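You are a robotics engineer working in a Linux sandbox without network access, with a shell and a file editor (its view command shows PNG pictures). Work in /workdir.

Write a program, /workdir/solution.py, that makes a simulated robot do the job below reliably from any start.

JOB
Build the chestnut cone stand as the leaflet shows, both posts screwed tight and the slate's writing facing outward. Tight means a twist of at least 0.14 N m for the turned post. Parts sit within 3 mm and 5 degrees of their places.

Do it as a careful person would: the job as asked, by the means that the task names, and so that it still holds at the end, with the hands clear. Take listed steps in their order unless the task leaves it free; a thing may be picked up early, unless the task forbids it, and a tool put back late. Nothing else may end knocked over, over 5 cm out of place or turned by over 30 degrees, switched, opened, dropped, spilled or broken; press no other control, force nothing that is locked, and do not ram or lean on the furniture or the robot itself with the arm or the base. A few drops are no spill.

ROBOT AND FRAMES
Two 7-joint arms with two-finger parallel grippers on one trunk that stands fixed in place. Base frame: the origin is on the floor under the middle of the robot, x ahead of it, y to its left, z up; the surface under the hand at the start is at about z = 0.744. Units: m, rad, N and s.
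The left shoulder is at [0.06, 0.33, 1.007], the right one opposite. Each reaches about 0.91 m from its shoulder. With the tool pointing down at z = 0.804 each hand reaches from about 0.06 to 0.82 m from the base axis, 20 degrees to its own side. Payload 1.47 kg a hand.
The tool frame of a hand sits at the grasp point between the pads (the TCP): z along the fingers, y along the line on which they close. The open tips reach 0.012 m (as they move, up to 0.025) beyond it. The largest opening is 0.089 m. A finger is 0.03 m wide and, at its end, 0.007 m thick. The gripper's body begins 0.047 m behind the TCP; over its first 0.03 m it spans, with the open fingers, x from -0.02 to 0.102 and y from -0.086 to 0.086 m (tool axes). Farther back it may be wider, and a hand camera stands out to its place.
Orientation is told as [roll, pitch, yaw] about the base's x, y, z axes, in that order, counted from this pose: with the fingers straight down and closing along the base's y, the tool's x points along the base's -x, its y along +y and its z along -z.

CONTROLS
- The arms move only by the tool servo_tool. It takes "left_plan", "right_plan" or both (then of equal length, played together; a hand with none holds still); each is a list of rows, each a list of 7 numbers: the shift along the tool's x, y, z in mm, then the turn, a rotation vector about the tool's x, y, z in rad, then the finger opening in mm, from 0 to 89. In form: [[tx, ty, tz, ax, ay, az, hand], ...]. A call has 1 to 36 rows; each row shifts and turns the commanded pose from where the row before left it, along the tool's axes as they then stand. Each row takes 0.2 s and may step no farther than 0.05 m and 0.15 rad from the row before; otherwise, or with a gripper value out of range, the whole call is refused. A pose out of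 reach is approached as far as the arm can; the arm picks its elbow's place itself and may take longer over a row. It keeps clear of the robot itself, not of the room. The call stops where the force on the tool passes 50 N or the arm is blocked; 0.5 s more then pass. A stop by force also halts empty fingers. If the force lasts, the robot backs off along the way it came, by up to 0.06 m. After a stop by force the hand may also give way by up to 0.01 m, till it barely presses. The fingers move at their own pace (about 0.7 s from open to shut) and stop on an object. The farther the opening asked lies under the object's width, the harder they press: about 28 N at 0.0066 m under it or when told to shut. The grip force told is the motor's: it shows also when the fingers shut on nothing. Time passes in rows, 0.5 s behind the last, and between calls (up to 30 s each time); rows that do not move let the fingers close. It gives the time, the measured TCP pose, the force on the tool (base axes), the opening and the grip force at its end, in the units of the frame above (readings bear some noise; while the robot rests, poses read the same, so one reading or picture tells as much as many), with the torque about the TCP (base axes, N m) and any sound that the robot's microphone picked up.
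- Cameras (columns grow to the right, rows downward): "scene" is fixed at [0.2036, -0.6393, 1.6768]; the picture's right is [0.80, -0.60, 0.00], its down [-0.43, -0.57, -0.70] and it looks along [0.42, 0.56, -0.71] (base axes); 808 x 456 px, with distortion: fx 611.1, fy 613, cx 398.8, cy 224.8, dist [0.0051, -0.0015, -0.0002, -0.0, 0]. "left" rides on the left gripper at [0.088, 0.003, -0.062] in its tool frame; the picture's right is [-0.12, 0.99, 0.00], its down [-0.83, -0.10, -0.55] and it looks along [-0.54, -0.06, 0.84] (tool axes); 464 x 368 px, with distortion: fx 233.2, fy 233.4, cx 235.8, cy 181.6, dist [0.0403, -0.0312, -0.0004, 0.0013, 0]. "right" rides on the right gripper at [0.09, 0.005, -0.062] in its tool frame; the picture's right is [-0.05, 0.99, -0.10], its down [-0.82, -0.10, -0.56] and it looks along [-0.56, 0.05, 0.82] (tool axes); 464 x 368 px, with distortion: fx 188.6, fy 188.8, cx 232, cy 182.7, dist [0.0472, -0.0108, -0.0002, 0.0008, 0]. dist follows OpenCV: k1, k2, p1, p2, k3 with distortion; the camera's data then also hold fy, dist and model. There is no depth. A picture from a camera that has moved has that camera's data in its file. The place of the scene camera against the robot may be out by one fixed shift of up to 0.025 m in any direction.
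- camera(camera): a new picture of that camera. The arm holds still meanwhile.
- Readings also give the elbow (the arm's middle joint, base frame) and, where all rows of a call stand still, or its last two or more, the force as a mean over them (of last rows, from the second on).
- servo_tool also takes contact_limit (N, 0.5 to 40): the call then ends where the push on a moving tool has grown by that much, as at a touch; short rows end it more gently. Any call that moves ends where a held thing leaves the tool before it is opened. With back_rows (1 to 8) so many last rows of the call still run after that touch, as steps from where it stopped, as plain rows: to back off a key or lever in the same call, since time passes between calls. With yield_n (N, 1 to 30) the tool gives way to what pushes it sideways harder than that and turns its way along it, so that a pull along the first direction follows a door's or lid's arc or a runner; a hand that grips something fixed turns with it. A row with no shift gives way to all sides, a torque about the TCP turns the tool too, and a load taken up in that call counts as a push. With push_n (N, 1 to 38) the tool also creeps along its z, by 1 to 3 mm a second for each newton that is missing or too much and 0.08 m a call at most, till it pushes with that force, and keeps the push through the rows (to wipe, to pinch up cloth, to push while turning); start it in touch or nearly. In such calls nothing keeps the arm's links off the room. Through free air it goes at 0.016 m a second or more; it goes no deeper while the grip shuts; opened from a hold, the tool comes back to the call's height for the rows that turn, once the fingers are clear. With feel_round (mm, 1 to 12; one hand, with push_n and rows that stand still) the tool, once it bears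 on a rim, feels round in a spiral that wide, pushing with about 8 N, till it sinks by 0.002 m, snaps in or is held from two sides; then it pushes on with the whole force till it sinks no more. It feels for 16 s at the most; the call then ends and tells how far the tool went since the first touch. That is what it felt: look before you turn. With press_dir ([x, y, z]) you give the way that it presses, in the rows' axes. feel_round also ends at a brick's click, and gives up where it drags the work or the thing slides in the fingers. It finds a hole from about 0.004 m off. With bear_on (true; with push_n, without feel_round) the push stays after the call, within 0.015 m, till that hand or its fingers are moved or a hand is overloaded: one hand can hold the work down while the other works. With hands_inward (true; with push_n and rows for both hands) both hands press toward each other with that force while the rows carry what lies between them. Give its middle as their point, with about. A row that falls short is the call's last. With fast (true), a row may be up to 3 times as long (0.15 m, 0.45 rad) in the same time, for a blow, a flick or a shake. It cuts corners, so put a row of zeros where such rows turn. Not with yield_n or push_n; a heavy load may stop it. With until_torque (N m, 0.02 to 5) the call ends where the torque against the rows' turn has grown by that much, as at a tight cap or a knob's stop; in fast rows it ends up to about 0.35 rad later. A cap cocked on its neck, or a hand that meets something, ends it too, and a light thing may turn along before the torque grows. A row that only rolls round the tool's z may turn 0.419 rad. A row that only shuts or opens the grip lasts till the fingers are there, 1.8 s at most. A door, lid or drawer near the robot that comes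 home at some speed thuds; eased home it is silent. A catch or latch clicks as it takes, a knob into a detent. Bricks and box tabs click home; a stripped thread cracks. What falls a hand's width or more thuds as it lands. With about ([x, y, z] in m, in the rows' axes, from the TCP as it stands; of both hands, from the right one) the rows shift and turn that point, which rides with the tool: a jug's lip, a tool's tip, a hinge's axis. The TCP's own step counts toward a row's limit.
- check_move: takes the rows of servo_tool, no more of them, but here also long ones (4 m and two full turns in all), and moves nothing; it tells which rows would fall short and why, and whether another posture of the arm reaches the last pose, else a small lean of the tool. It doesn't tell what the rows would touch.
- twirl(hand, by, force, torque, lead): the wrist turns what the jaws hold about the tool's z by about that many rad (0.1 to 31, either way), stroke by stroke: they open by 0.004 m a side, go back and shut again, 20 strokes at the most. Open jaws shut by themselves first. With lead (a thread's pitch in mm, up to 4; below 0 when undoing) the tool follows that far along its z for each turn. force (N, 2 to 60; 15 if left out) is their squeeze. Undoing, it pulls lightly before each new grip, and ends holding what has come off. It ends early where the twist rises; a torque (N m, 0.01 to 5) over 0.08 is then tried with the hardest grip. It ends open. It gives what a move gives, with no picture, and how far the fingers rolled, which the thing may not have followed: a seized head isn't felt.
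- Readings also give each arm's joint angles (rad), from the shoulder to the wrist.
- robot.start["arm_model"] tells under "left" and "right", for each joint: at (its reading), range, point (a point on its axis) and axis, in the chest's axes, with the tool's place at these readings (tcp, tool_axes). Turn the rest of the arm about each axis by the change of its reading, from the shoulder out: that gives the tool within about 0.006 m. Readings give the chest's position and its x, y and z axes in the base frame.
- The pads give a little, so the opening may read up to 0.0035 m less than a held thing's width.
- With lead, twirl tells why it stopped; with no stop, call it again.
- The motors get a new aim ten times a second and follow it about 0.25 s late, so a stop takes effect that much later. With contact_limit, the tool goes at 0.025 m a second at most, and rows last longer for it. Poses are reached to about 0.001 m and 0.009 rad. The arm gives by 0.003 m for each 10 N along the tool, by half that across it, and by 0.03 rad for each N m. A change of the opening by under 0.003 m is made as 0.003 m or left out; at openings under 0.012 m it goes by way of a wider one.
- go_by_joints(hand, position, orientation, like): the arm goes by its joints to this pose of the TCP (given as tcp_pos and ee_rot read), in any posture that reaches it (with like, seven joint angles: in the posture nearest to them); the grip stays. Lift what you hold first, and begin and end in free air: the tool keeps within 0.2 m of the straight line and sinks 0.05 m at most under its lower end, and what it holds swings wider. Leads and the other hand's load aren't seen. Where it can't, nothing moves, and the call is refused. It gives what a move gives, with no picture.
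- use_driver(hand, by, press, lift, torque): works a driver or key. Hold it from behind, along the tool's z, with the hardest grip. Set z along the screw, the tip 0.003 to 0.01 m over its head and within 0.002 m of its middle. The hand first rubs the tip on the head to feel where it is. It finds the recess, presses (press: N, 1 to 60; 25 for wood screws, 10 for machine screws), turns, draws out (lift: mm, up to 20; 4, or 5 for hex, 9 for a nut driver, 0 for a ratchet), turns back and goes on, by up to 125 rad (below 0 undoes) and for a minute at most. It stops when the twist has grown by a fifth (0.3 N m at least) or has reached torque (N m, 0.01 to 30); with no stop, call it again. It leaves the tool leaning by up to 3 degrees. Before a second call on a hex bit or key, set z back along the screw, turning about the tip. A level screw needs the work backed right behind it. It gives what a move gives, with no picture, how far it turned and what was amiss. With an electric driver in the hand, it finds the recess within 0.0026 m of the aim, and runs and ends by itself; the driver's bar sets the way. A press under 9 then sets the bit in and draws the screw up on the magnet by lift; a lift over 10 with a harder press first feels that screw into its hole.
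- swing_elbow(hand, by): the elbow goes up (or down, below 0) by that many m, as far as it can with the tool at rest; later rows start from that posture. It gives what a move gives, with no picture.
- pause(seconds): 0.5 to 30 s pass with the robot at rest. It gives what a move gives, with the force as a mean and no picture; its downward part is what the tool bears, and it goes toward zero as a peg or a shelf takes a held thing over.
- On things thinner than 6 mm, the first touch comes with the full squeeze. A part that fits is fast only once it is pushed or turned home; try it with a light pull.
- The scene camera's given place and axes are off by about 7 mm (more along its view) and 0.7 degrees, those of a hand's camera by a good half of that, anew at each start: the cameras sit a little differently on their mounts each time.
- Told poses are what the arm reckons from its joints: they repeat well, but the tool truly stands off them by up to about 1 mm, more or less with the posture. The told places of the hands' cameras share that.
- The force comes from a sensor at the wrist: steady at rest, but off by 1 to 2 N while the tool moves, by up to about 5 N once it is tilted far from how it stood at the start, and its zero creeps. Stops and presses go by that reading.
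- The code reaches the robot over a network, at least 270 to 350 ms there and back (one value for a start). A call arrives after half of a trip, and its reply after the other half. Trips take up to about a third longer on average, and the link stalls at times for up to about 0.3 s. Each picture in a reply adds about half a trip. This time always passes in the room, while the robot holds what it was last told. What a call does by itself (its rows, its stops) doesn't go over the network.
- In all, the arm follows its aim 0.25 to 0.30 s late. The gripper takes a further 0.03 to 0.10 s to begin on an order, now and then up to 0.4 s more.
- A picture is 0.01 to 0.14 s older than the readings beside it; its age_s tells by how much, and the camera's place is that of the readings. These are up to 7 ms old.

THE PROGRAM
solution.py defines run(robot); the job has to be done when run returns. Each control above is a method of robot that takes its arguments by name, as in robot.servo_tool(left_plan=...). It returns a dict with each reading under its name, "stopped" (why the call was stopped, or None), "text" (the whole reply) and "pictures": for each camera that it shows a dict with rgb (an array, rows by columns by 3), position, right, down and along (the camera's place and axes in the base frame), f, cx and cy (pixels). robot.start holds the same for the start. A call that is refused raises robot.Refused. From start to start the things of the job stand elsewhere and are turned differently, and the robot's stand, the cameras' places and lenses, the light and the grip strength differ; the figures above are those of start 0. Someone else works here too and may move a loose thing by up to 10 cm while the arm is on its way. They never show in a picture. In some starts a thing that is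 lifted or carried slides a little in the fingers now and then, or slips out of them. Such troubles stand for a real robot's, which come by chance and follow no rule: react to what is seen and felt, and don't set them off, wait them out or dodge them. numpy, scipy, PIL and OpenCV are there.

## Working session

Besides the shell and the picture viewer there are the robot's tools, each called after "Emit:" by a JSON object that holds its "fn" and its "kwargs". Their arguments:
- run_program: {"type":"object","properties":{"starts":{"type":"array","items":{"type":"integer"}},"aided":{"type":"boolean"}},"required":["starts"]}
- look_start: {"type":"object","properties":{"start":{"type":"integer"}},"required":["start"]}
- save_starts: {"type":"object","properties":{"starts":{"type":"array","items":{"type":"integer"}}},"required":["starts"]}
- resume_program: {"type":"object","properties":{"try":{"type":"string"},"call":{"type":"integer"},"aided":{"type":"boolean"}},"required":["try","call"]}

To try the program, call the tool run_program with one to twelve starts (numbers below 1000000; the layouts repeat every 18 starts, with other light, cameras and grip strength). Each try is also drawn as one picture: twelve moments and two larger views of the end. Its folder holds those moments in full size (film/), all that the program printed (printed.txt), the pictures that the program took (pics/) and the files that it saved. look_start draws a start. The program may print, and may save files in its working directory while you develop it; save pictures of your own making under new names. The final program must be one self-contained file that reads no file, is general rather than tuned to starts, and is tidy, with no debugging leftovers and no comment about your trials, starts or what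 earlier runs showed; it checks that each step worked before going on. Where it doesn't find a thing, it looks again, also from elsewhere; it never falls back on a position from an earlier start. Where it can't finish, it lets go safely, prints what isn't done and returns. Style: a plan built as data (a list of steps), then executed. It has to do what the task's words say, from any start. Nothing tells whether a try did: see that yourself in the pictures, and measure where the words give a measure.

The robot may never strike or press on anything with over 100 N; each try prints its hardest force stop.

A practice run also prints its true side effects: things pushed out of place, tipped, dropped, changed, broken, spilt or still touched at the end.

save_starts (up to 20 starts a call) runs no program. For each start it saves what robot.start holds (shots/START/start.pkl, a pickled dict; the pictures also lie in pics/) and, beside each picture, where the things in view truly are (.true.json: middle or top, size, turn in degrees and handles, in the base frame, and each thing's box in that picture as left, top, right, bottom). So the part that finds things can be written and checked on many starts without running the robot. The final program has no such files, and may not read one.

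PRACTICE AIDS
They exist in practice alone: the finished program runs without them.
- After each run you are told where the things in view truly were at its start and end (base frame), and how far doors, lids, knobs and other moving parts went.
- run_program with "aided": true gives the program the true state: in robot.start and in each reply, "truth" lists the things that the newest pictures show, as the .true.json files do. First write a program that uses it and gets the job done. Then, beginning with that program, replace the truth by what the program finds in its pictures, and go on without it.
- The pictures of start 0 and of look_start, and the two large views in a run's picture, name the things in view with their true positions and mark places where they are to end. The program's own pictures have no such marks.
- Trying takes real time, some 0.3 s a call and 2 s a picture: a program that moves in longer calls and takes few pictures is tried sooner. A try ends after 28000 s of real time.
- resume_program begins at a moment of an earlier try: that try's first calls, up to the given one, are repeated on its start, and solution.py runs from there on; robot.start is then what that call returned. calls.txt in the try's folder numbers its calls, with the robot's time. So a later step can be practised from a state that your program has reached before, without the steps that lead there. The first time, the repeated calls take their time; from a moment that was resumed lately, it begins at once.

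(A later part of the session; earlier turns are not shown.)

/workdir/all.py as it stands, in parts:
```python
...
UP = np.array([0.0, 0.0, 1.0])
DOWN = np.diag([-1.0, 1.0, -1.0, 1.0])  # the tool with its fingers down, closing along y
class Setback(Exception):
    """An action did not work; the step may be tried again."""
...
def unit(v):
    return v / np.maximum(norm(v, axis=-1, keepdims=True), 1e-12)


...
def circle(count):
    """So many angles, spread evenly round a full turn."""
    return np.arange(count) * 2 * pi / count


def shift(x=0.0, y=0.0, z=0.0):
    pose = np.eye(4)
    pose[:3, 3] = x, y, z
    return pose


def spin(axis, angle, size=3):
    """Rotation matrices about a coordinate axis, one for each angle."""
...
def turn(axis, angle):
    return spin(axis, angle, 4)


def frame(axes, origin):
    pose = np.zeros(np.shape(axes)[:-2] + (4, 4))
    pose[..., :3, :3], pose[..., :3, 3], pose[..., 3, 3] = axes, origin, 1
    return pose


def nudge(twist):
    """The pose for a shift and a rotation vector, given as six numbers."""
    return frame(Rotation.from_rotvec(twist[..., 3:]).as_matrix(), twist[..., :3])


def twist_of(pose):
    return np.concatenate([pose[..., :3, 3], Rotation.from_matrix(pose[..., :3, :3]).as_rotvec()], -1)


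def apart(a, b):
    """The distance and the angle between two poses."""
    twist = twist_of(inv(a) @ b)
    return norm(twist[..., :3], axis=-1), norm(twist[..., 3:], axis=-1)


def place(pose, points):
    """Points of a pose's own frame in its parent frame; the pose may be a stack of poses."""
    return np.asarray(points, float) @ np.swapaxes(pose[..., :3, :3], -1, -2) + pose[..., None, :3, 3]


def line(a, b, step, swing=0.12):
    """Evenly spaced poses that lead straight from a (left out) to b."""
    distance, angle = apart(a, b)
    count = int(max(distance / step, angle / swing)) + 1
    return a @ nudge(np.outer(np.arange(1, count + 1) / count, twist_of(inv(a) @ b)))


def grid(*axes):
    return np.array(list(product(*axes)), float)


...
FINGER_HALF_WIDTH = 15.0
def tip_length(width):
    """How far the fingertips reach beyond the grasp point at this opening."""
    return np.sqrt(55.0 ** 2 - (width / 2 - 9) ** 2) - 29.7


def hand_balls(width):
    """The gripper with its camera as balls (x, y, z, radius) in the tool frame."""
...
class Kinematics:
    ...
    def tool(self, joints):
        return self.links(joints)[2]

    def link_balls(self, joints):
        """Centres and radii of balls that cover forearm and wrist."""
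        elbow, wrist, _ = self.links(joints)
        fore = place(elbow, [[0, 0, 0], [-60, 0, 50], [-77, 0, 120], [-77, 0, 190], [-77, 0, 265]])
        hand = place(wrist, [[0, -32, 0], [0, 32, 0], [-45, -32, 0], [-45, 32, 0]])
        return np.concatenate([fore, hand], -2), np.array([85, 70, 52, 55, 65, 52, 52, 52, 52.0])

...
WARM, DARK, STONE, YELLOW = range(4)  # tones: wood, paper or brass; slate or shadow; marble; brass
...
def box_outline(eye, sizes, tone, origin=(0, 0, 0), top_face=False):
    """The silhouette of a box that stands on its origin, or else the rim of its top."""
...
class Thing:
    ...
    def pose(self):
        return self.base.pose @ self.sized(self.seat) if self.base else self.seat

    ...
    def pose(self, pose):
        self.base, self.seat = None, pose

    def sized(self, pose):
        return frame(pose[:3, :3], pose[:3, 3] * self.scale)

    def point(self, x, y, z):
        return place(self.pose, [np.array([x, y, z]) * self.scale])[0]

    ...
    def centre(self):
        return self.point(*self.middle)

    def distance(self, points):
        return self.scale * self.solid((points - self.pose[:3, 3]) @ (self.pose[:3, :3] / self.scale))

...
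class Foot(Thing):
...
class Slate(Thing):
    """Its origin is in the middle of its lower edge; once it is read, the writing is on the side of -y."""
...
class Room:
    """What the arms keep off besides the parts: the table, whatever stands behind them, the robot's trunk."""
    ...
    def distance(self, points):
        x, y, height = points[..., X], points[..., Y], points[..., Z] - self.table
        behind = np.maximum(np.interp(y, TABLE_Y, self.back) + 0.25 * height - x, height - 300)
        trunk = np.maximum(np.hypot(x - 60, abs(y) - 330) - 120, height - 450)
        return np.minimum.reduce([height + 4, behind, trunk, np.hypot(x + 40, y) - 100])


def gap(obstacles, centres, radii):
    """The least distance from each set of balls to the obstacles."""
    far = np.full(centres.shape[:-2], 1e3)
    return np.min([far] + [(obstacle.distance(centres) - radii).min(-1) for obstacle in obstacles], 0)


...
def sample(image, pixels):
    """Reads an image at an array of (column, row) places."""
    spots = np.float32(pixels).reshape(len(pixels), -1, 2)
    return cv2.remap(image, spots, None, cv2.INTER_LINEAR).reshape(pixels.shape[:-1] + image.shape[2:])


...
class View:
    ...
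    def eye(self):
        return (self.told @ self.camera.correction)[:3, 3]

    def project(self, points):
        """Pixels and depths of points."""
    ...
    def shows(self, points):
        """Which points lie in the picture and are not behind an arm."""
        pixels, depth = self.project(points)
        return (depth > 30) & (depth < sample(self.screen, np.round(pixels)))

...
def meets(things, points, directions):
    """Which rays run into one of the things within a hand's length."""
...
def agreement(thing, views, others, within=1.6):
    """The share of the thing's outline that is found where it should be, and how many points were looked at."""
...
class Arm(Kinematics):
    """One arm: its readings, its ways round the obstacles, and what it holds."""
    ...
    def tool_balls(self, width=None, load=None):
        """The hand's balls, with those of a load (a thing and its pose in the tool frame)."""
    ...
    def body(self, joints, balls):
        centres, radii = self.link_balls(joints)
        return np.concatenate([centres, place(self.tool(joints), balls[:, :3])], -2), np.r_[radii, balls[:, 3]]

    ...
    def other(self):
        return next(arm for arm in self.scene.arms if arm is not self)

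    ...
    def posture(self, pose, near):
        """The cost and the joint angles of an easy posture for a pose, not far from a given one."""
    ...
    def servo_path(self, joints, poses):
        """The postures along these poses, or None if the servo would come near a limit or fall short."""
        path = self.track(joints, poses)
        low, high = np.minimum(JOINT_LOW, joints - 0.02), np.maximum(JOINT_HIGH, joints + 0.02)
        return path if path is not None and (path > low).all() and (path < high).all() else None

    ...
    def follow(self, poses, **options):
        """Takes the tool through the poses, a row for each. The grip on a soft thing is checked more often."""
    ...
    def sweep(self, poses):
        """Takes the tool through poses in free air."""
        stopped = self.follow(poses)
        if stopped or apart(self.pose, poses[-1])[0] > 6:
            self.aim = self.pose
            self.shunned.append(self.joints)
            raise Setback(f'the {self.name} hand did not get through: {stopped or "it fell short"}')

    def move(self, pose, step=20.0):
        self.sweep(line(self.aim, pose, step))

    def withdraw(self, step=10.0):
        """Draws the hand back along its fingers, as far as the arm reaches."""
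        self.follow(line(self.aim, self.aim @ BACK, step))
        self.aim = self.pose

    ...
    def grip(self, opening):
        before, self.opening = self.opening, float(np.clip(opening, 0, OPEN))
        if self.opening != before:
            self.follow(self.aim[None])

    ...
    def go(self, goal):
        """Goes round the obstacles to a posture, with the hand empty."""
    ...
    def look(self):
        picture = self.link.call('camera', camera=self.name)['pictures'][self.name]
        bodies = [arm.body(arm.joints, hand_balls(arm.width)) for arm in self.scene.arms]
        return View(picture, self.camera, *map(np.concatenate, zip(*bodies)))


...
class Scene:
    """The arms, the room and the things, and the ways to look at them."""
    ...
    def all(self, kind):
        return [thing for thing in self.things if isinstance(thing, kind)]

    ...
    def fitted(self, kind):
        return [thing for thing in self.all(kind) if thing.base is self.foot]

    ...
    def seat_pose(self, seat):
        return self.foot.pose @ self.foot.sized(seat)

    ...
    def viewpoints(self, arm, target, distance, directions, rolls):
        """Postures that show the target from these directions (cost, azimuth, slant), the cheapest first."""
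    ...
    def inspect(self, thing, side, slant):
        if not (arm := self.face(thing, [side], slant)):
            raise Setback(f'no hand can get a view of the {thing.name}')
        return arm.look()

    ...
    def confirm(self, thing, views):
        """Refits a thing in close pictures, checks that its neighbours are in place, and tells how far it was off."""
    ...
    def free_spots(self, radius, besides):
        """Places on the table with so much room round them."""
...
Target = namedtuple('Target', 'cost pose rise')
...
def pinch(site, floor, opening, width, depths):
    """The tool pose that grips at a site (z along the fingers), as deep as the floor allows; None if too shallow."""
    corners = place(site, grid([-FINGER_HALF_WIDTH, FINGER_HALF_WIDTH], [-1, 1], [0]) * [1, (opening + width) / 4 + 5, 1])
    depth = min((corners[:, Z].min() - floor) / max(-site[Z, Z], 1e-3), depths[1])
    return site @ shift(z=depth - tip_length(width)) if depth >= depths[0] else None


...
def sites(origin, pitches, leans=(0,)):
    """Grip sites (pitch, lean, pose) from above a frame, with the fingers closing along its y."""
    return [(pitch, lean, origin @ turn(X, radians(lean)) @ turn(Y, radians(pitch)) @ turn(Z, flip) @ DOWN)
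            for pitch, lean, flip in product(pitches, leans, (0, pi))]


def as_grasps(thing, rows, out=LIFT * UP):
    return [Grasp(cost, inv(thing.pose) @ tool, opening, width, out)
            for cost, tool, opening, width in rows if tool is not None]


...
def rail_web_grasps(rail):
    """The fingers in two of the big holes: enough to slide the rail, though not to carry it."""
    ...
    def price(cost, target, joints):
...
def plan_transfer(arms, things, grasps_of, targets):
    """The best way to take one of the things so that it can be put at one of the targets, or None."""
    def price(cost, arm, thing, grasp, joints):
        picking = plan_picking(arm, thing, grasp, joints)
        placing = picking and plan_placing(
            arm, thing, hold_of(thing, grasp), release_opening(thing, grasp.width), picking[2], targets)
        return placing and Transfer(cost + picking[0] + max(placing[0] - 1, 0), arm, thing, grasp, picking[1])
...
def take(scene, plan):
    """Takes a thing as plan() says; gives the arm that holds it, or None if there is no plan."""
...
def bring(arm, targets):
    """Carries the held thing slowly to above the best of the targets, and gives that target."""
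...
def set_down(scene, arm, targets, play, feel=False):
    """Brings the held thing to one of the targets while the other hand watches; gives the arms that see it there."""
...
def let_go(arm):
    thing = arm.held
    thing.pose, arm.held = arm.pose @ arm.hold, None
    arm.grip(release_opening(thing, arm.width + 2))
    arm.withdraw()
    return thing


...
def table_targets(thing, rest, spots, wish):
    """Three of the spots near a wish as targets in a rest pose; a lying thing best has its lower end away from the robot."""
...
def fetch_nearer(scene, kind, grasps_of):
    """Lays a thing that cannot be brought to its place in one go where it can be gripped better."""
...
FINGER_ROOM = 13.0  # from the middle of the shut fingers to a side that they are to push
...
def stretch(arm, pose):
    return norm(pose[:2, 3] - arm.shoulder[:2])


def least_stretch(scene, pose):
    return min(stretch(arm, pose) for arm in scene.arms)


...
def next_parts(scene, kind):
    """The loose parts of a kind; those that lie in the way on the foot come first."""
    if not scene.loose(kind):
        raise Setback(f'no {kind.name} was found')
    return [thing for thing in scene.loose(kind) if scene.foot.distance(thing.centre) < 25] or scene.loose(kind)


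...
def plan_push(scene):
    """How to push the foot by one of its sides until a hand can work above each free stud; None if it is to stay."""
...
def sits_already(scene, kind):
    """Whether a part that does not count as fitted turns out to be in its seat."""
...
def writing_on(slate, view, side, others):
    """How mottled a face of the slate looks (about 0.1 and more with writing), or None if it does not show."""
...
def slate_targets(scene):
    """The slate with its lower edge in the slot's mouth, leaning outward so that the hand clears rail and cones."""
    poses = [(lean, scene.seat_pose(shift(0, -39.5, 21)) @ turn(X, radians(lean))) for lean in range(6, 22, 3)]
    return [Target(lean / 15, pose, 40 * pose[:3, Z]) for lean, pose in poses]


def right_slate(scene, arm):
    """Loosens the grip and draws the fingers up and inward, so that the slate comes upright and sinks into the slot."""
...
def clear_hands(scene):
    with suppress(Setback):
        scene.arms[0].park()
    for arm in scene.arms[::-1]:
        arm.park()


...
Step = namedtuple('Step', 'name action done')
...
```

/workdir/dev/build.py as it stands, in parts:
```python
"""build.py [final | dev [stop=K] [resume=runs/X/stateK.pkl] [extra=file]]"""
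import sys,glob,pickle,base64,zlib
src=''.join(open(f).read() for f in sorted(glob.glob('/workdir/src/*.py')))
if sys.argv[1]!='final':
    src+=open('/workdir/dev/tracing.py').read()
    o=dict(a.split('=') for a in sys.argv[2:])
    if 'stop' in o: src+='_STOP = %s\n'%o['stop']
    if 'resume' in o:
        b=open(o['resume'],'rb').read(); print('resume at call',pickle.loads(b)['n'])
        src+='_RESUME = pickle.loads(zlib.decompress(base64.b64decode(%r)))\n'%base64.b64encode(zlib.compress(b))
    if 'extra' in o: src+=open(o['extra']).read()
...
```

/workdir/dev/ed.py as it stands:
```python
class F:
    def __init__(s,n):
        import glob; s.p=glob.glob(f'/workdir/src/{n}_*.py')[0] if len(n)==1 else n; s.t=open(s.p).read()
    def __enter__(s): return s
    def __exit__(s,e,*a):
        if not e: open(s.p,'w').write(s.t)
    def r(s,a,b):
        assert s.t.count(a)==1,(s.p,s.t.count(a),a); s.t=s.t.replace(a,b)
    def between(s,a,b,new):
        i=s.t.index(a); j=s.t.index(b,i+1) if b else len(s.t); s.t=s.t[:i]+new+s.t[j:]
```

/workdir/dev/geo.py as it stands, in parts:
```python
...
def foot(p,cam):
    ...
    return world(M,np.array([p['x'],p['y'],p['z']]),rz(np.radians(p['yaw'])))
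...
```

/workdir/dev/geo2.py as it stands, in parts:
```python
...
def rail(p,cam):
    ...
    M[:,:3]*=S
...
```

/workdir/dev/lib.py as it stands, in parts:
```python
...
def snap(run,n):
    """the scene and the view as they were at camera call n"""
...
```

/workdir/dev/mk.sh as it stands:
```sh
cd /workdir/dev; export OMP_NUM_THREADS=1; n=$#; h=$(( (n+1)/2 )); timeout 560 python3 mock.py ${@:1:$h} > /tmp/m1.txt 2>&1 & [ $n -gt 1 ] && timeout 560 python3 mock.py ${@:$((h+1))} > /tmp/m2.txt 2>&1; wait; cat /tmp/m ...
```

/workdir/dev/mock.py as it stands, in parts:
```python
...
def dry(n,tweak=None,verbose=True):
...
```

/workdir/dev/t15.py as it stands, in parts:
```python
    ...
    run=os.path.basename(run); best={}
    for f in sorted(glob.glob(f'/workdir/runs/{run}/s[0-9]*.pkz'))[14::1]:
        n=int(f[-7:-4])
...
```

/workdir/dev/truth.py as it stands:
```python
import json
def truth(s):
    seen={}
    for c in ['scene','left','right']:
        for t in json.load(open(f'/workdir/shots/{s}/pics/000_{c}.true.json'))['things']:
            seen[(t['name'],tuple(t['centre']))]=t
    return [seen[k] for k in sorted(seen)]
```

View /tmp/m.jpg

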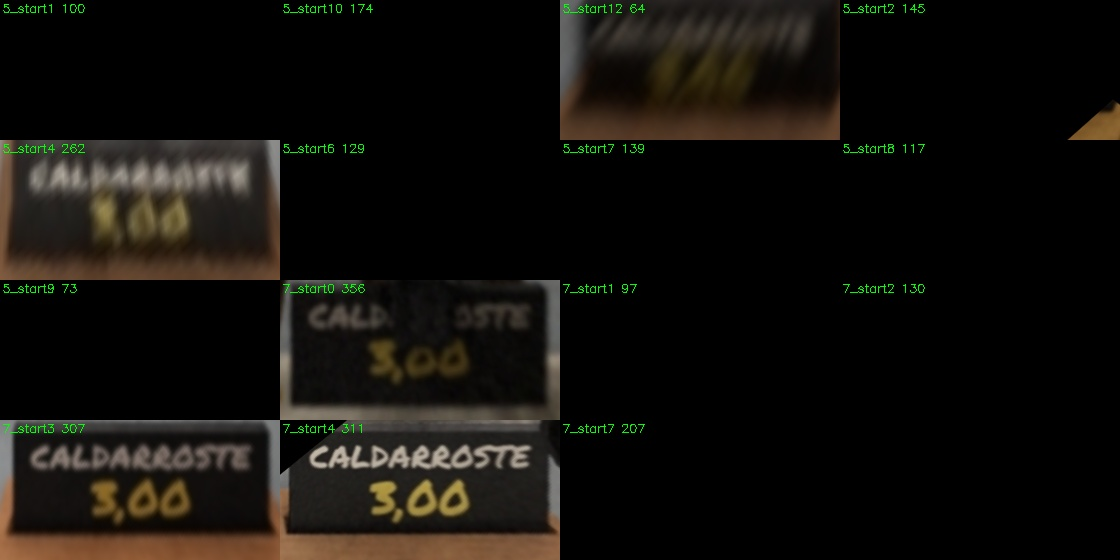

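```bash
cd /workdir/dev && PYTHONPATH=. python3 - <<'E'
from ed import F
with F('a') as f:
    f.r("grid([-9, 0, 9], [y + 9], z","grid([-4, 4], [y + 9], z")
    f.r("[9, 11, 12]],","[10, 11, 12]],")
    f.r("[[0, 10, -66, 20], [0, 30, -91, 21], [0, 14, -115, 33]]])","[[0, 14, -66, 20], [0, 17, -90, 28], [0, 14, -115, 33]]])")
    f.r("body = [[0, 0, -90, 23], [0, 0, -145, 41]","body = [[0, 0, -145, 41]")
with F('b') as f:
    f.r('''    soft = False
''','''    soft = False
    press = 3.0  # N; the push at which it counts as touching down
''')
    f.r('''    name = 'rail'
''','''    name = 'rail'
    press = 10.0
''')
    f.r('''    seats = [shift(0, -40, 12)]
    rests = [shift(0, 30, 3.5) @ turn(X, pi / 2)]
''','''    seats = [shift(0, -40, 15)]
    rests = [shift(0, 30, 3.5) @ turn(X, pi / 2), np.eye(4)]
''')
    f.r('''        return box_outline(eye, (130, 7, 60), DARK)
''','''        return box_outline(eye, (130, 7, 60), DARK)

    def probes(self, rest):
        rows = np.vstack([grid(range(-56, 57, 16), [0], [8, 52], [DARK], [1 / 16]),
                          grid([-75, 75], [0], [8, 52], [DARK], [-0.6 / 4]),
                          grid(range(-48, 49, 32), [0], [-10, 70], [DARK], [-0.4 / 8])])
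        return np.c_[place(rest, rows[:, :3]).round(1), rows[:, 3:]]
''')
with F('d') as f:
    f.r('''    # -- moving
''','''    def low_road(self, poses, onward):
        """The same carry made straight across the table and no higher than need be, if the servo can do that."""
        balls, obstacles, lifts = self.tool_balls(), self.obstacles(), np.arange(0, 260, 20)
        road = frame(poses[:, :3, :3], np.linspace(self.aim[:3, 3], poses[-1, :3, 3], len(poses)))
        centres = place(road, balls[:, :3]) + lifts[:, None, None, None] * UP
        room = gap(obstacles + [self.scene.room], centres, balls[:, 3])
        heights = road[:, Z, 3] + lifts[(room >= np.minimum(room.max(0), 18)).argmax(0)]
        heights = ndimage.maximum_filter1d(heights, 3)
        road[:, Z, 3] = np.minimum(np.maximum.accumulate(heights), np.maximum.accumulate(heights[::-1])[::-1])
        road = slowly([self.aim, *road, poses[-1]])
        path = self.servo_path(self.joints, np.concatenate([road, self.tool(onward)]))
        if path is not None and gap(obstacles, *self.link_balls(path)).min() > 0:
            return road, path[len(road):]
        return poses, onward

    # -- moving
''')
    f.r('''class Link:''','''def slowly(poses):
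    """Short steps through these poses, the first left out."""
    return np.concatenate([line(a, b, 15, 0.06) for a, b in zip(poses, poses[1:])])


class Link:''')
    f.r('''        centres, radii = self.body(np.array([self.joints, *self.claim]), self.tool_balls())
''','''        balls = self.tool_balls() if len(self.claim) else hand_balls(self.width)
        centres, radii = self.body(np.array([self.joints, *self.claim]), balls)
''')
    f.r('''                self.other.go(self.other.home)
        self.go(self.home)
''','''                self.other.go(self.other.home)
        self.go(self.home)
        self.way_back = []
''')
with F('e') as f:
    f.r('''            return score + share if share > 0.5 else 0
''','''            possible = thing.centre[Z] > self.room.table and self.foot.distance(thing.centre) > 0
            return score + share if share > 0.5 and possible else 0
''')
with F('f') as f:
    f.between('def rail_web_grasps','def rail_grasps','''def rail_web_grasps(rail):
    """The fingertips' lower corners in two of the big holes: enough to slide the rail, though not to carry it."""
    rows, dip = [], 12 * rail.scale - 2.5
    for x, pitch in product((-40, 40), radians(range(-44, 45, 8))):
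        steep, flat = dip * np.tan(abs(pitch)), dip / np.tan(abs(pitch))
        chord = min(steep + flat, 2 * FINGER_HALF_WIDTH / np.cos(pitch))
        width = 80 * rail.scale - np.sqrt((45.4 * rail.scale) ** 2 - chord ** 2)
        corner = frame(rail.pose[:3, :3], rail.point(x, 0, 12)) @ turn(Z, pi / 2) @ shift(z=-dip)
        tip = corner @ shift(np.sign(pitch) * (chord / 2 - steep)) @ turn(Y, pitch) @ shift(-np.sign(pitch) * FINGER_HALF_WIDTH)
        rows += [(4 * abs(pitch), tip @ shift(z=tip_length(width)) @ turn(Z, flip) @ DOWN, width + 16, width) for flip in (0, pi)]
    return as_grasps(rail, rows, 0 * UP)


''')
    f.r('''def hold_of(''','''def slate_edge_grasps(slate):
    """Grips across a slate that lies flat, near one of its ends."""
    rows, width = [], 60 * slate.scale
    axes = slate.pose[:3, :3] @ spin(X, -np.sign(slate.pose[Z, Y]) * pi / 2)
    for x in (-42, 42):
        middle = slate.point(x, 0, 30)
        for pitch, _, site in sites(frame(axes, middle), range(-24, 25, 8)):
            rows.append((abs(pitch) / 10, pinch(site, middle[Z] - 2.5, width, width, (-5, 3)), width + 16, width))
    return as_grasps(slate, rows)


def hold_of(''')
    f.r('''    obstacles, options = arm.obstacles(thing), []
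''','''    obstacles, options = [other for other in arm.scene.things if other is not thing], []
''')
    f.r('''    thing.pose = arm.pose @ arm.hold
    arm.source = Target(0, thing.pose, grasp.out)
''','''    thing.pose = source = arm.pose @ arm.hold
    if arm.other.held:
        arm.way_back, source = [], shift(z=scene.room.table - source[Z, 3]) @ source
        let_go(arm.other)
    arm.source = Target(0, source, grasp.out)
''')
    f.r('''    _, target, poses, onward = placing
    arm.sweep(np.concatenate([line(a, b, 15, 0.06) for a, b in zip([arm.aim, *poses], poses)]))
''','''    _, target, poses, onward = placing
    poses, onward = arm.low_road(slowly([arm.aim, *poses]), onward)
    arm.sweep(poses)
''')
    f.r("@ home, step=3 if attempt else 4)","@ home, arm.held.press, step=3 if attempt else 4)")
with F('g') as f:
    f.r("FINGER_ROOM = 13.0  # from the middle of the shut fingers to a side that they are to push",
        "FINGER_ROOM = 7.0  # between the shut fingers and a side that they are to push\nFINGER_THICKNESS = 11.0")
    f.r("-half * foot.scale - FINGER_ROOM, 24","-half * foot.scale - FINGER_ROOM - FINGER_THICKNESS, 24")
    f.r("(length + FINGER_ROOM - 7)","(length + FINGER_ROOM)")
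    f.r("*-(FINGER_ROOM - 7) * unit","*-FINGER_ROOM * unit")
    f.between('''    arm.grip(grasp.width + 9)''','''    arm.grip(grasp.opening)
    arm.withdraw()''','''    arm.grip(grasp.width + 3)
    while arm.squeeze < 3 and arm.opening > grasp.width - 5:
        arm.grip(arm.opening - 3)
    poses = line(rail.pose, end, 5, 0.03)
    arm.follow(shift(z=1) @ poses @ grasp.pose, contact_limit=15.0)
    rail.pose = poses[apart(arm.pose, poses @ grasp.pose)[0].argmin()]
''')
    f.between('def writing_on','def slate_targets','''def writing_on(scene, slate, side):
    """Looks at a face of the slate: 0 if it is blank, 1 or -1 if the writing's top is toward z or -z, None if hidden.

    The writing is a white word above a yellow price.
    """
    view = scene.inspect(slate, side * slate.pose[:3, Y], 0.8)
    scene.confirm(slate, [view])
    points = grid(np.linspace(-50, 50, 51), [3.5 * side], np.linspace(15, 45, 16))
    spots = place(slate.pose, points * slate.scale)
    sight = unit(view.eye - spots)
    seen = view.shows(spots) & ~meets([thing for thing in scene.things if thing is not slate], spots, sight)
    if seen.mean() < 0.6 or np.mean(sight @ slate.pose[:3, Y]) * side < 0.3:
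        return None
    pixels, heights = view.project(spots[seen])[0], points[seen, Z]
    light, yellow = sample(view.light, pixels), sample(view.warmth, pixels) > 0.2
    chalk = light > np.percentile(light, 20) + 0.08
    if np.mean(chalk & yellow) < 0.04:
        return 0
    return 1 if np.sum(chalk * np.where(yellow, -1, 1) * (heights - 30)) > 0 else -1


def read_slate(scene, slate):
    """Finds the writing, and turns the slate's frame so that the writing stands upright on its side of -y."""
    toward_robot = -1 if slate.pose[X, Y] > 0 else 1
    for side in (toward_robot, -toward_robot):
        top = writing_on(scene, slate, side)
        if top == 0 and slate.base:
            side, top = -side, 1
        if top:
            over = shift(z=60 * slate.scale) @ turn(Y, pi) if top < 0 else np.eye(4)
            slate.seat = slate.seat @ turn(Z, pi * (side > 0)) @ over
            return
    raise Setback('the writing on the slate could not be seen')


def hold_slate_up(scene, slate):
    """One hand takes a slate that lies flat by its edges and holds it upright, for the other to take over."""
    slot = scene.seat_pose(Slate.seats[0])
    for giver in sorted(scene.arms, key=lambda arm: stretch(arm.other, slot)):
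        if stretch(giver.other, slot) > max(least_stretch(scene, slot), 700):
            break
        spots = [spot for spot in scene.free_spots(70, slate) if stretch(giver.other, shift(*spot)) < 660]
        targets = [Target(target.cost + height / 100, shift(z=height) @ target.pose, 5 * UP) for height in (100, 210)
                   for target in table_targets(slate, np.eye(4), spots, slate.centre[:2])]
        if take(scene, lambda: plan_transfer([giver], [slate], slate_edge_grasps, targets)):
            bring(giver, targets)
            read_slate(scene, slate)
            giver.hold = inv(giver.pose) @ slate.pose
            if slate.pose[Z, Z] < 0:
                bring(giver, targets)
            giver.claim = []
            return True
    return False


''')
    f.between('def fit_slate','def clear_hands','''def check_writing(scene, slate):
    if writing_on(scene, slate, -1) in (0, -1):
        slate.pose = slate.pose @ turn(Z, pi)
        raise Setback('the writing does not face outward')


def fit_slate(scene):
    slate = next_parts(scene, Slate)[0]
    with suppress(Setback):
        if sits_already(scene, Slate):
            return check_writing(scene, slate)
    if abs(slate.pose[Z, Z]) > 0.7:
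        read_slate(scene, slate)
    elif not hold_slate_up(scene, slate):
        return fetch_nearer(scene, Slate, slate_edge_grasps)
    arms = [arm for arm in scene.arms if not arm.held]
    if not (arm := take(scene, lambda: plan_transfer(arms, [slate], slate_grasps, slate_targets(scene)))):
        raise Setback('no hand can bring the slate to the slot')
    lookers = set_down(scene, arm, slate_targets(scene), play=2.2)
    right_slate(scene, arm)
    check_seated(scene, slate, Slate.seats[0], lookers)
    return check_writing(scene, slate)


def look_over(scene):
    """Checks from both sides that the parts which only rest in their seats are still there."""
    clear_hands(scene)
    views = both_sides(scene, scene.fitted(Rail)[0])
    for thing in scene.fitted(Rail) + scene.fitted(Cone) + scene.fitted(Slate):
        share, count = agreement(thing, views, scene.things, 3)
        if count > 20 and share < 0.5:
            check_seated(scene, thing, thing.seat)
    scene.looked_over = True


''')
    f.r('''def check_seated(''','''def both_sides(scene, thing):
    return [scene.inspect(thing, way * scene.foot.pose[:3, Y], 0.8) for way in (1, -1)]


def check_seated(''')
    f.r("[scene.inspect(thing, way * scene.foot.pose[:3, Y], 0.8) for way in (1, -1)]):","both_sides(scene, thing)):")
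    f.r("""    Step('take the hands clear'""","""    Step('look the stand over', look_over, lambda scene: scene.looked_over),
    Step('take the hands clear'""")
    f.r("shift(0, -40, 72))","shift(0, -40, 74))")
with F('e') as f:
    f.r('''Room(), Foot(1.0), []
''','''Room(), Foot(1.0), []
        self.looked_over = False
''')
with F('mock.py') as f:
    f.r("lib.writing_on=lambda sl,v,side,o:0.3*(side<0)","lib.writing_on=lambda sc,sl,side:(sc.inspect(sl,side*sl.pose[:3,1],.8),TOP*(side<0) if sl.base is None else 1*(side<0))[1]")
    f.r("def dry(","TOP=1\ndef dry(")
    f.r("""    lib.right_slate=rs
""","""    lib.right_slate=rs
    if not hasattr(lib,'_lr'): lib._lr=Arm.low_road
    def lr(s,p,o):
        r=lib._lr(s,p,o); out.append('h%d%s'%(r[0][:,2,3].max()-sc.room.table,'!' if r[0] is p else '')); return r
    Arm.low_road=lr
""")
E
bash mk.sh 0 1 2 3 4 5 6 7 8 9 10 11 12 13 14 15 16 17
```

```text
0 cpu 40 clock 733 pull 0 R:po(t30 g65) h110 >t60 c28 R:po(t0 g75) h146 [4s] R:po(t40 g69) h179 >t50 c34 L:po(t0 g75) h146 slidel129,27° R:ra(t0 g0) h204 >t0 c58 L:co(t9 g147) h313 >t89 c4 L:co(t9 g147) h371 >t90 c13 [7s] L:co(t9 g147) h482! >t89 c5 [12s] R:sl(t11 g0) h301 {230/60/-136} >lean17 c3 c4 [9s]
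1 cpu 20 clock 682 pull 0 L:po(t40 g64) h109 >t50 c13 L:po(t0 g64) h131 L:po(t30 g59) h104 {NOWATCH} >t60 c19 L:po(t0 g64) h131 L:ra(t15 g-4) h187 >t16 c20 L:co(t0 g130) h280 >t79 c11 R:co(t0 g130) h318 >t80 c9 L:co(t0 g130) h277 >t79 c9 L:sl(t0 g0) h270 {230/60/-62} >lean21 c7 c-1 [5s]
2 cpu 31 clock 710 pull 50 R:po(t30 g65) h128 >t59 c23 L:po(t0 g75) h145 [5s] R:po(t23 g62) h125 >t69 c-1 L:po(t0 g75) h145 [5s] slider152,18° R:ra(t0 g0) h195 >t0 c58 L:co(t9 g146) h311 >t89 c16 L:co(t22 g146) h306 >t89 c8 [6s] L:co(t0 g147) h307 >t79 c9 R:sl(t0 g0) h128 {299/31/160} >lean17 c3 c4 [8s]
3 cpu 18 clock 684 pull 0 R:po(t30 g59) h122 >t60 c28 R:po(t0 g65) h132 R:po(t30 g73) h118 >t60 c48 L:po(t0 g65) h132 slider60,0° R:ra(t0 g0) h184 >t0 c52 R:co(t0 g131) h283 >t79 c11 L:co(t0 g131) h315 >t80 c10 L:co(t0 g131) h332 >t80 c10 L:sl(t0 g0) h120 {230/45/107} >lean21 c7 c0 [5s]
4 cpu 37 clock 755 pull 65 R:po(t30 g60) h123 >t60 c7 L:po(t0 g66) h134 R:po(t0 g49) h87 >t0 c55 R:po(t30 g60) h105 >t60 c54 R:po(t0 g66) h134 [11s] slider79,0° R:ra(t0 g0) h181 >t0 c53 [5s] R:co(t10 g135) h288 >t70 c7 L:co(t0 g124) h276 >t79 c2 [6s] L:co(t9 g123) h277 >t89 c3 L:sl(t0 g0) h121 {230/45/107} >lean21 c7 c0
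5 cpu 35 clock 784 pull 25 R:po(t30 g60) h123 >t59 c21 L:po(t0 g67) h134 R:po(t39 g33) h90 >t39 c34 L:po(t30 g60) h105 >t60 c21 L:po(t0 g67) h134 [5s] slidel129,18° L:ra(t0 g0) h185 >t0 c53 L:co(t0 g134) h287 >t79 c12 L:co(t0 g134) h288 >t79 c12 R:co(t9 g134) h340 >t80 c9 [7s] L:sl(t0 g0) h678! {300/60/-117} >lean21 c7 c0 [13s]
6 cpu 24 clock 681 pull 0 R:po(t30 g62) h107 {NOWATCH} >t60 c22 R:po(t0 g70) h139 [6s] R:po(t20 g58) h103 >t70 c-4 L:po(t0 g70) h139 [4s] R:ra(t7 g-1) h191 >t7 c74 L:co(t0 g140) h300 >t79 c14 L:co(t9 g139) h352 >t90 c12 L:co(t9 g139) h353 >t90 c10 R:sl(t12 g0) h134 {299/45/67} >lean17 c2 c1
7 cpu 22 clock 738 pull 0 R:po(t30 g62) h107 >t59 c21 L:po(t0 g70) h139 L:po(t40 g67) h112 >t49 c99 R:po(t0 g70) h139 slidel74,9° L:ra(t23 g-26) h194 >t23 c2 L:co(t0 g140) h291 >t80 c13 L:co(t0 g140) h354 >t80 c8 L:co(t0 g140) h298 >t79 c14 R:sl(t18 g0) h297 {299/60/-132} >lean18 c3 c1 [8s]
8 cpu 15 clock 656 pull 0 R:po(t40 g67) h126 >t50 c12 R:po(t0 g70) h139 L:po(t40 g67) h129 >t50 c44 R:po(t0 g70) h139 R:ra(t15 g-4) h195 >t15 c82 R:co(t0 g140) h297 >t80 c14 L:co(t0 g140) h331 >t79 c7 L:co(t9 g140) h334 >t79 c7 [4s] L:sl(t0 g0) h134 {230/60/79} >lean17 c3 c1
9 cpu 31 clock 737 pull 0 R:po(t40 g68) h130 >t49 c14 L:po(t0 g72) h142 R:po(t30 g63) h108 >t60 c58 R:po(t0 g72) h142 slider129,27° R:ra(t0 g0) h587! >t0 c56 L:co(t0 g143) h305 >t80 c15 L:co(t0 g143) h302 >t79 c11 R:co(t19 g144) h350 >t80 c15 [13s] L:sl(t0 g0) h136 {300/45/72} >lean17 c3 c2 [5s]
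10 cpu 25 clock 723 pull 60 R:po(t30 g66) h128 >t59 c23 L:po(t0 g77) h149 R:po(t30 g66) h111 {NOWATCH} >t60 c23 R:po(t0 g77) h149 slider143,9° R:ra(t0 g21) h198 >t0 c74 L:co(t9 g151) h315 >t89 c17 L:co(t0 g141) h309 >t79 c6 L:co(t9 g151) h318 >t89 c10 R:sl(t19 g0) h128 {300/31/129} >lean17 c3 c5 [6s]
11 cpu 36 clock 757 pull 10 R:po(t40 g69) h114 >t49 c43 R:po(t0 g74) h144 L:po(t32 g67) h112 >t59 c50 L:po(t0 g74) h144 [5s] slider50,9° R:ra(t31 g71) h197 >t31 c11 [4s] R:co(t0 g146) h308 >t80 c15 L:co(t9 g135) h356 >t89 c5 [7s] L:co(t9 g146) h367 >t79 c12 [6s] L:sl(t0 g0) h508! {230/60/-56} >lean17 c3 c3 [8s]
12 cpu 20 clock 711 pull 0 R:po(t30 g65) h110 >t60 c37 L:po(t0 g75) h145 R:po(t30 g64) h109 >t59 c41 R:po(t0 g75) h145 slider67,9° R:ra(t0 g-63) h207 >t0 c42 L:co(t0 g147) h313 >t79 c16 L:co(t0 g147) h307 >t80 c9 L:co(t9 g146) h356 >t89 c9 R:sl(t0 g0) h302 {230/60/-58} >lean17 c3 c4
13 cpu 38 clock 699 pull 25 R:po(t20 g55) h119 >t69 c-6 R:po(t0 g65) h132 [7s] R:po(t50 g70) h147 >t40 c0 L:po(t0 g65) h132 [6s] slidel87,36° R:ra(t31 g-48) h190 >t31 c57 [8s] L:co(t0 g131) h282 >t79 c11 L:co(t0 g122) h319 >t79 c2 [5s] L:co(t0 g131) h333 >t80 c12 [4s] R:sl(t11 g-32) h118 {299/31/53} >lean17 c3 c5
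14 cpu 29 clock 715 pull 65 R:po(t40 g70) h115 >t50 c52 R:po(t0 g76) h147 R:po(t30 g65) h110 >t60 c44 R:po(t0 g76) h147 slider89,0° R:ra(t23 g48) h203 >t23 c68 [6s] L:co(t0 g149) h310 >t79 c16 L:co(t0 g149) h313 >t79 c9 L:co(t0 g149) h315 >t79 c10 R:sl(t14 g0) h130 {299/60/-129} >lean17 c3 c5 [8s]
15 cpu 33 clock 706 pull 30 R:po(t30 g61) h124 >t60 c23 L:po(t0 g68) h136 [4s] R:po(t30 g61) h106 {NOWATCH} >t60 c7 R:po(t0 g68) h136 [9s] slidel168,36° L:ra(t0 g0) h186 >t0 c54 [4s] L:co(t0 g137) h294 >t79 c13 L:co(t0 g137) h294 >t79 c11 L:co(t0 g127) h275 >t79 c3 R:sl(t23 g0) h134 {230/60/-111} >lean18 c2 c1 [6s]
16 cpu 30 clock 714 pull 0 R:po(t50 g88) h145 >t40 c15 L:po(t0 g73) h143 R:po(t10 g56) h101 >t79 c61 R:po(t0 g73) h143 slider145,0° R:ra(t23 g6) h199 >t24 c7 [17s] L:co(t0 g145) h302 >t79 c15 L:co(t9 g144) h349 >t89 c8 R:co(t34 g147) h327 >t80 c17 L:sl(t0 g0) h127 {299/31/56} >lean20 c8 c3
17 cpu 18 clock 747 pull 15 R:po(t40 g66) h111 >t50 c57 R:po(t0 g68) h136 R:po(t40 g66) h178 >t50 c52 L:po(t0 g68) h136 slider107,0° R:ra(t0 g0) h186 >t0 c54 L:co(t9 g135) h290 >t89 c4 L:co(t9 g126) h334 >t90 c3 L:co(t0 g136) h345 >t80 c10 R:sl(t23 g0) h275 {230/60/-142} >lean18 c2 c1 [7s]
```

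```bash
cd /workdir && cat > dev/x2.py <<'E'

def _run(robot):
    sc = Scene(robot); clear_hands(sc); l, r = sc.arms
    P = np.array([480, -60, 1000.])
    r.go(r.posture(shift(*P) @ turn(Z, pi / 2) @ DOWN, r.joints)[1])
    l.go(sc.viewpoints(l, P + 50 * UP, 260, [(0, pi / 2, 1.5)], circle(8))[0][1])
    for w in (89, 50, 13): r.grip(w); l.look()
    r.move(shift(*P) @ DOWN); l.look()
E
python3 dev/build.py dev resume=runs/017_start7/state134.pkl extra=dev/x2.py
```

```text
resume at call 134
2178 lines
```

Emit:
{"fn": "resume_program", "kwargs": {"try": "017_start7", "call": 134}}

```text
start 7: the program ran to its end; ended at 538 s after 14 calls; force stops 0; side effects: none; picture: runs/019_start7/film.png
truly, at the start (base frame, m): marble foot middle [0.685, -0.004, 0.76], turned -78.0 degrees; holed rail middle [0.856, 0.087, 0.75], turned -91.0 degrees; paper cone middle [0.676, 0.288, 0.76], turned 101.0 degrees; paper cone middle [0.67, 0.38, 0.76], turned 95.0 degrees; paper cone middle [0.672, 0.493, 0.76], turned 82.0 degrees; price slate middle [0.856, -0.176, 0.78], turned 96.0 degrees; turned post middle [0.612, -0.222, 0.757], turned -170.0 degrees; turned post middle [0.566, -0.349, 0.757], turned -71.0 degrees
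truly, at the end (base frame, m): marble foot middle [0.684, -0.004, 0.76], turned -78.0 degrees; holed rail middle [0.856, 0.087, 0.75], turned -91.0 degrees; paper cone middle [0.676, 0.288, 0.76], turned 101.0 degrees; paper cone middle [0.67, 0.38, 0.76], turned 95.0 degrees; paper cone middle [0.672, 0.493, 0.76], turned 82.0 degrees; price slate middle [0.856, -0.176, 0.78], turned 96.0 degrees; turned post middle [0.73, -0.142, 0.821], turned 2.0 degrees; turned post middle [0.668, 0.14, 0.821], turned 93.0 degrees
```

```bash
cd /workdir/dev && cat > t16.py <<'E'
from lib import *
run='019_start7'; ims=[]
for i,f in enumerate(sorted(glob.glob(f'/workdir/runs/{run}/s[0-9]*.pkz'))):
    sc,v=snap(run,int(f[-7:-4])); o=v.arm.other; k=3
    U,W=np.meshgrid(np.arange(-110,110,1/k),np.arange(-170,35,1/k)); ax=0 if i==3 else 1
    P=np.zeros(U.shape+(3,)); P[...,ax]=U; P[...,2]=W
    im=((sample(v.rgb,v.project(P@o.pose[:3,:3].T+o.pose[:3,3])[0])[...,::-1]/255).clip(0,1)**.6*255).astype(np.uint8).copy()
    for b in hand_balls(o.width): cv2.circle(im,(int((b[ax]+110)*k),int((b[2]+170)*k)),int(b[3]*k),(255,0,255),1)
    for u in range(-100,101,20): cv2.putText(im,str(u),((u+110)*k-8,12),0,.35,(0,255,0)); cv2.line(im,((u+110)*k,15),((u+110)*k,25),(0,255,0))
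    for w in range(-160,31,20): cv2.putText(im,str(w),(0,(w+170)*k+4),0,.35,(0,255,0))
    ims.append(im)
cv2.imwrite('/tmp/m.jpg',np.vstack([np.hstack(ims[i:i+2]) for i in range(0,len(ims),2)]))
E
python3 t16.py
```

```text
(no output)
```

View /tmp/m.jpg

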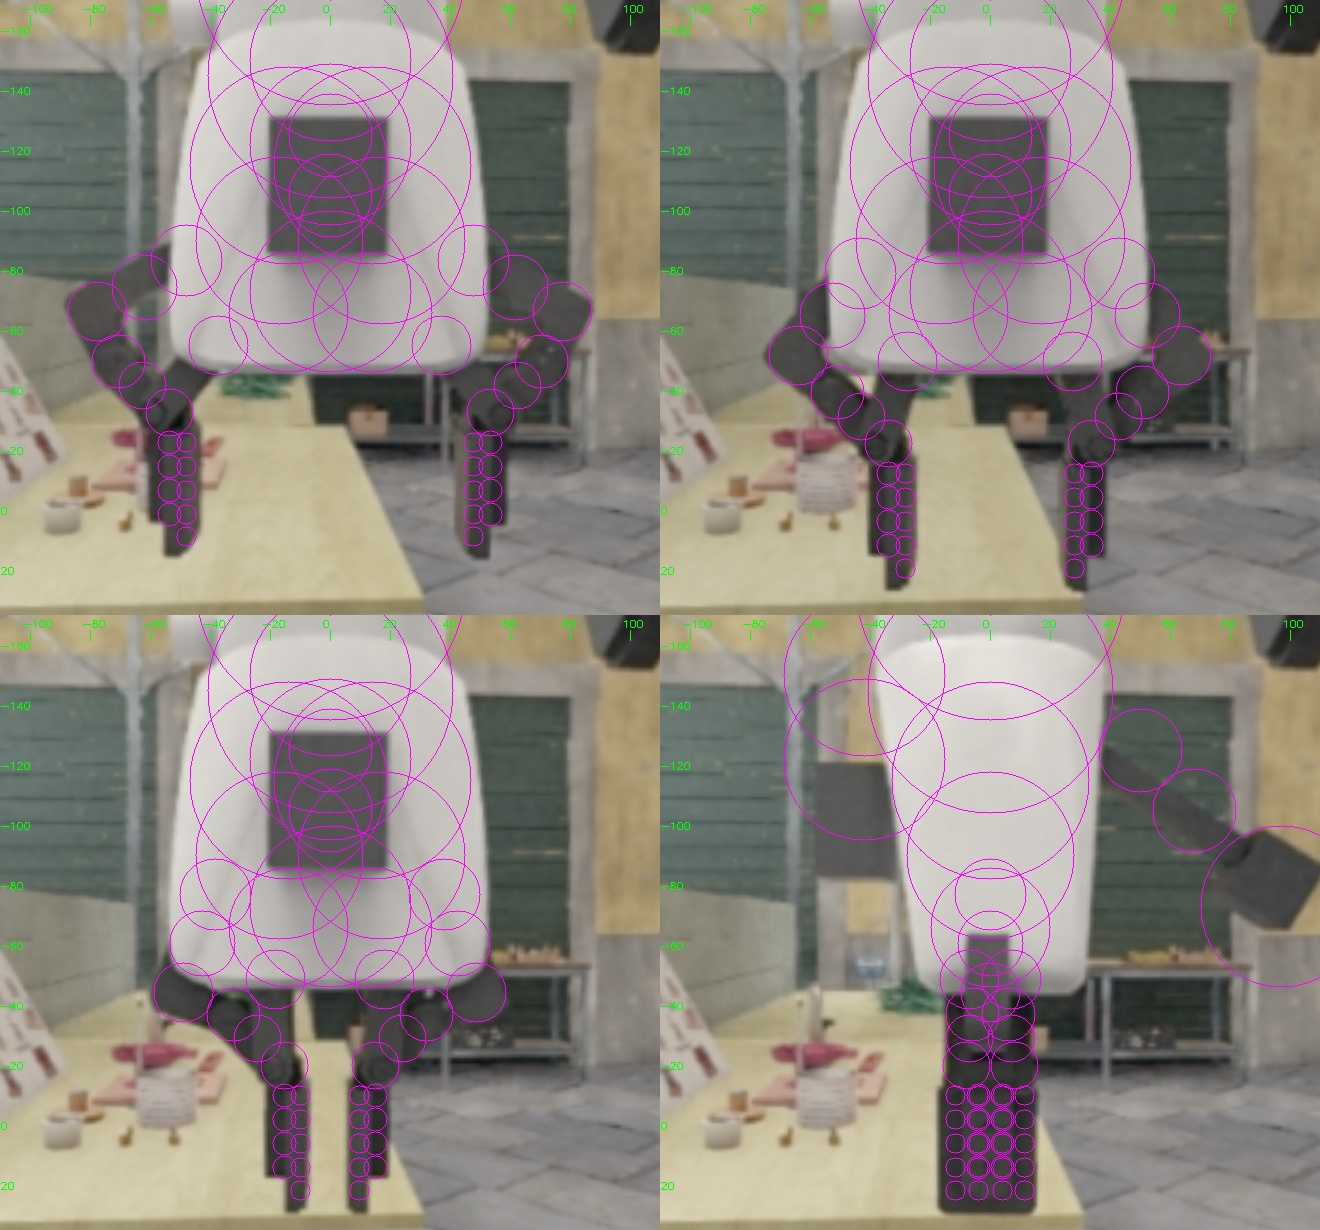

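```bash
cd /workdir/dev && PYTHONPATH=. python3 - <<'E'
from ed import F
with F('a') as f:
    f.r("[[0, 14, -66, 20], [0, 17, -90, 28], [0, 14, -115, 33]]])","[[2, 30, -66, 21], [2, 21, -90, 29], [0, 14, -115, 34]]])")
    f.r("body = [[0, 0, -145, 41]","body = [[2, 0, -68, 22], [0, 0, -145, 41]")
    f.r("[-42, 0, -122, 27], [-42, 0, -150, 27], [97, 0, -73, 27]","[-38, 0, -98, 27], [-42, 0, -140, 27], [97, 0, -76, 27]")
with F('f') as f:
    f.r("product((0, -35, 35), (0, -6","product((0, -40, 40), (0, -6")
    f.r("abs(lean) / 6 + abs(x) / 50","abs(lean) / 6 + 0.2 * (x == 0)")
E
cat > t17.py <<'E'
"""slate step only, everything else fitted; optionally the slate dropped flat"""
from mock import *
import mock
def tw(drop):
    def f(sc):
        p=plan_push(sc)
        if p: sc.foot.pose=p[4]@sc.foot.pose
        for K in (Post,Rail,Cone):
            for t,s in zip(sc.all(K),K.seats): t.base,t.seat=sc.foot,s
        if drop:
            s=sc.all(Slate)[0]; rng=np.random.default_rng(drop); h=s.centre
            while True:
                c=h+rng.uniform(0,1)*(sc.foot.centre-h)+rng.normal(0,60,3); s.pose=shift(c[0],c[1],sc.room.table)@turn(Z,rng.uniform(0,7))@s.sized(Slate.rests[0])
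                if gap([t for t in sc.things if t is not s],place(s.pose,s.balls[:,:3]),s.balls[:,3])>5 and c[0]<800: break
            print(c[:2].round(),end=' ')
    return f
drop=int(sys.argv[1])
for n in map(int,sys.argv[2:]):
    dry(n,tw(drop and drop+n))
E
export OMP_NUM_THREADS=1; python3 t17.py 0 0 1 2 3 4 5 6 7 8 & python3 t17.py 0 9 10 11 12 13 14 15 16 17 > /tmp/a.txt; wait; cat /tmp/a.txt
```

```text
0 cpu 11 clock 96 pull 0 R:sl(t11 g-42) h615! {299/60/-107} >lean20 c9 c6 [10s]
1 cpu 6 clock 83 pull 0 L:sl(t0 g36) h529! {230/60/-92} >lean17 c3 c4 [5s]
2 cpu 7 clock 78 pull 0 R:sl(t0 g42) h128 {299/31/130} >lean17 c3 c3 [6s]
3 cpu 6 clock 81 pull 0 L:sl(t0 g37) h150 {300/17/108} >lean18 c3 c5 [5s]
4 cpu 4 clock 66 pull 0 L:sl(t0 g38) h121 {299/31/136} >lean18 c3 c4
5 cpu 17 clock 114 pull 0 L:sl(t0 g38) h485! {299/45/-57} >lean17 c3 c4 [16s]
6 cpu 6 clock 82 pull 0 R:sl(t5 g39) h124 {230/60/68} >lean14 c-1 c0 [4s]
7 cpu 15 clock 93 pull 0 R:sl(t17 g-39) h257 {300/31/108} >lean17 c3 c3 [14s]
8 cpu 5 clock 88 pull 0 L:sl(t0 g-39) h124 {300/31/50} >lean17 c3 c3 [4s]
9 cpu 5 clock 88 pull 0 L:sl(t0 g-40) h126 {300/45/72} >lean18 c3 c3
10 cpu 7 clock 85 pull 0 R:sl(t16 g43) h149 {300/31/129} >lean17 c4 c3 [6s]
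11 cpu 5 clock 94 pull 0 L:sl(t0 g-41) h281 {230/60/-87} >lean20 c9 c6 [4s]
12 cpu 7 clock 98 pull 0 R:sl(t0 g42) h282 {230/60/-88} >lean21 c8 c6 [6s]
13 cpu 4 clock 73 pull 0 R:sl(t11 g-37) h118 {299/31/53} >lean17 c3 c5
14 cpu 8 clock 86 pull 0 R:sl(t0 g42) h129 {300/17/80} >lean17 c3 c3 [7s]
15 cpu 8 clock 84 pull 0 R:sl(t17 g38) h117 {230/60/-111} >lean17 c3 c3 [7s]
16 cpu 5 clock 73 pull 0 L:sl(t0 g41) h127 {300/31/117} >lean20 c8 c6 [4s]
17 cpu 14 clock 116 pull 0 R:sl(t19 g-38) h297 {299/60/-82} >lean18 c2 c4 [13s]
```

```bash
cd /workdir/dev && PYTHONPATH=. python3 - <<'E'
from ed import F
with F('d') as f:
    f.between('    def low_road','    # -- moving','''    def skim(self, road):
        """The poses of a road, raised into one arch that just clears the obstacles."""
        balls, lifts, road = self.tool_balls(), np.arange(0, 260, 20), road.copy()
        centres = place(road, balls[:, :3]) + lifts[:, None, None, None] * UP
        room = gap(self.obstacles() + [self.scene.room], centres, balls[:, 3])
        heights = ndimage.maximum_filter1d(road[:, Z, 3] + lifts[(room >= np.minimum(room.max(0), 18)).argmax(0)], 3)
        road[:, Z, 3] = np.minimum(np.maximum.accumulate(heights), np.maximum.accumulate(heights[::-1])[::-1])
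        return road

    def low_road(self, poses, onward):
        """The same carry made straight across the table and no higher than need be, if the servo can do that."""
        shares, twist = np.linspace(0, 1, len(poses)), twist_of(inv(self.aim) @ poses[-1])
        direct = self.aim @ nudge(np.outer(shares, twist))
        other_way_round = turn(Z, -2 * pi * np.sign(self.aim[Z, :3] @ twist[3:]) * shares) @ direct
        for turning in (poses, direct, other_way_round):
            road = slowly([self.aim, *self.skim(frame(turning[:, :3, :3], direct[:, :3, 3])), poses[-1]])
            path = self.servo_path(self.joints, np.concatenate([road, self.tool(onward)]))
            if path is not None and gap(self.obstacles(), *self.link_balls(path)).min() > 0:
                return road, path[len(road):]
        return poses, onward

''')
E
export OMP_NUM_THREADS=1; python3 t17.py 0 0 1 5 & python3 t17.py 100 0 1 2 3 4 5 6 7 8 > /tmp/a.txt; wait; cat /tmp/a.txt
```

```text
0 cpu 11 clock 101 pull 0 R:sl(t11 g-42) h301 {299/60/-106} >lean20 c9 c6 [10s]
1 cpu 6 clock 87 pull 0 L:sl(t0 g36) h251 {230/60/-92} >lean17 c3 c4 [5s]
5 cpu 17 clock 114 pull 0 L:sl(t0 g38) h485! {299/45/-57} >lean17 c3 c4 [16s]
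[712. -89.] 0 cpu 9 clock 80 pull 0 R:sl(t0 g-44) h281 FAIL stand the slate in the slot, its writing outward: no hand can bring the slate to the slot ['fit_slate']
[590. 210.] 1 cpu 15 clock 155 pull 0 L:sl(t0 g38) h252 R:sl(t30 g-36) >t90 c25 h219 {299/45/117} >lean20 c2 c0 [14s]
[647. -70.] 2 cpu 5 clock 157 pull 0 R:sl(t0 g-44) h145 L:sl(t0 g42) >t89 c18 h227 {230/60/-80} >lean18 c3 c3
[584. 296.] 3 cpu 6 clock 120 pull 0 L:sl(t0 g-39) h132 R:sl(t0 g37) >t89 c19 h219 {300/60/-102} >lean18 c3 c5 [5s]
[594. 240.] 4 cpu 11 clock 127 pull 0 R:sl(t8 g-42) h291! L:sl(t29 g37) >t89 c18 h331 {230/45/107} >lean21 c2 c1 [9s]
[714. 181.] 5 cpu 9 clock 96 pull 0 L:sl(t0 g40) h252 R:sl(t0 g-38) >t90 c19 FAIL stand the slate in the slot, its writing outward: there is no free way for the left arm ['fit_slate', 'set_down', 'bring', 'park', 'go']
[ 710. -243.] 6 cpu 7 clock 63 pull 0 R:sl(t0 g-41) h298 FAIL stand the slate in the slot, its writing outward: no hand can bring the slate to the slot ['fit_slate']
[798. -25.] 7 cpu 0 clock 8 pull 0 FAIL stand the slate in the slot, its writing outward: no slate can be gripped ['fit_slate', 'fetch_nearer']
[530.  58.] 8 cpu 7 clock 142 pull 0 L:sl(t0 g41) h140 R:sl(t0 g-39) >t90 c18 h223 {230/60/-100} >lean17 c3 c3 [6s]
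```

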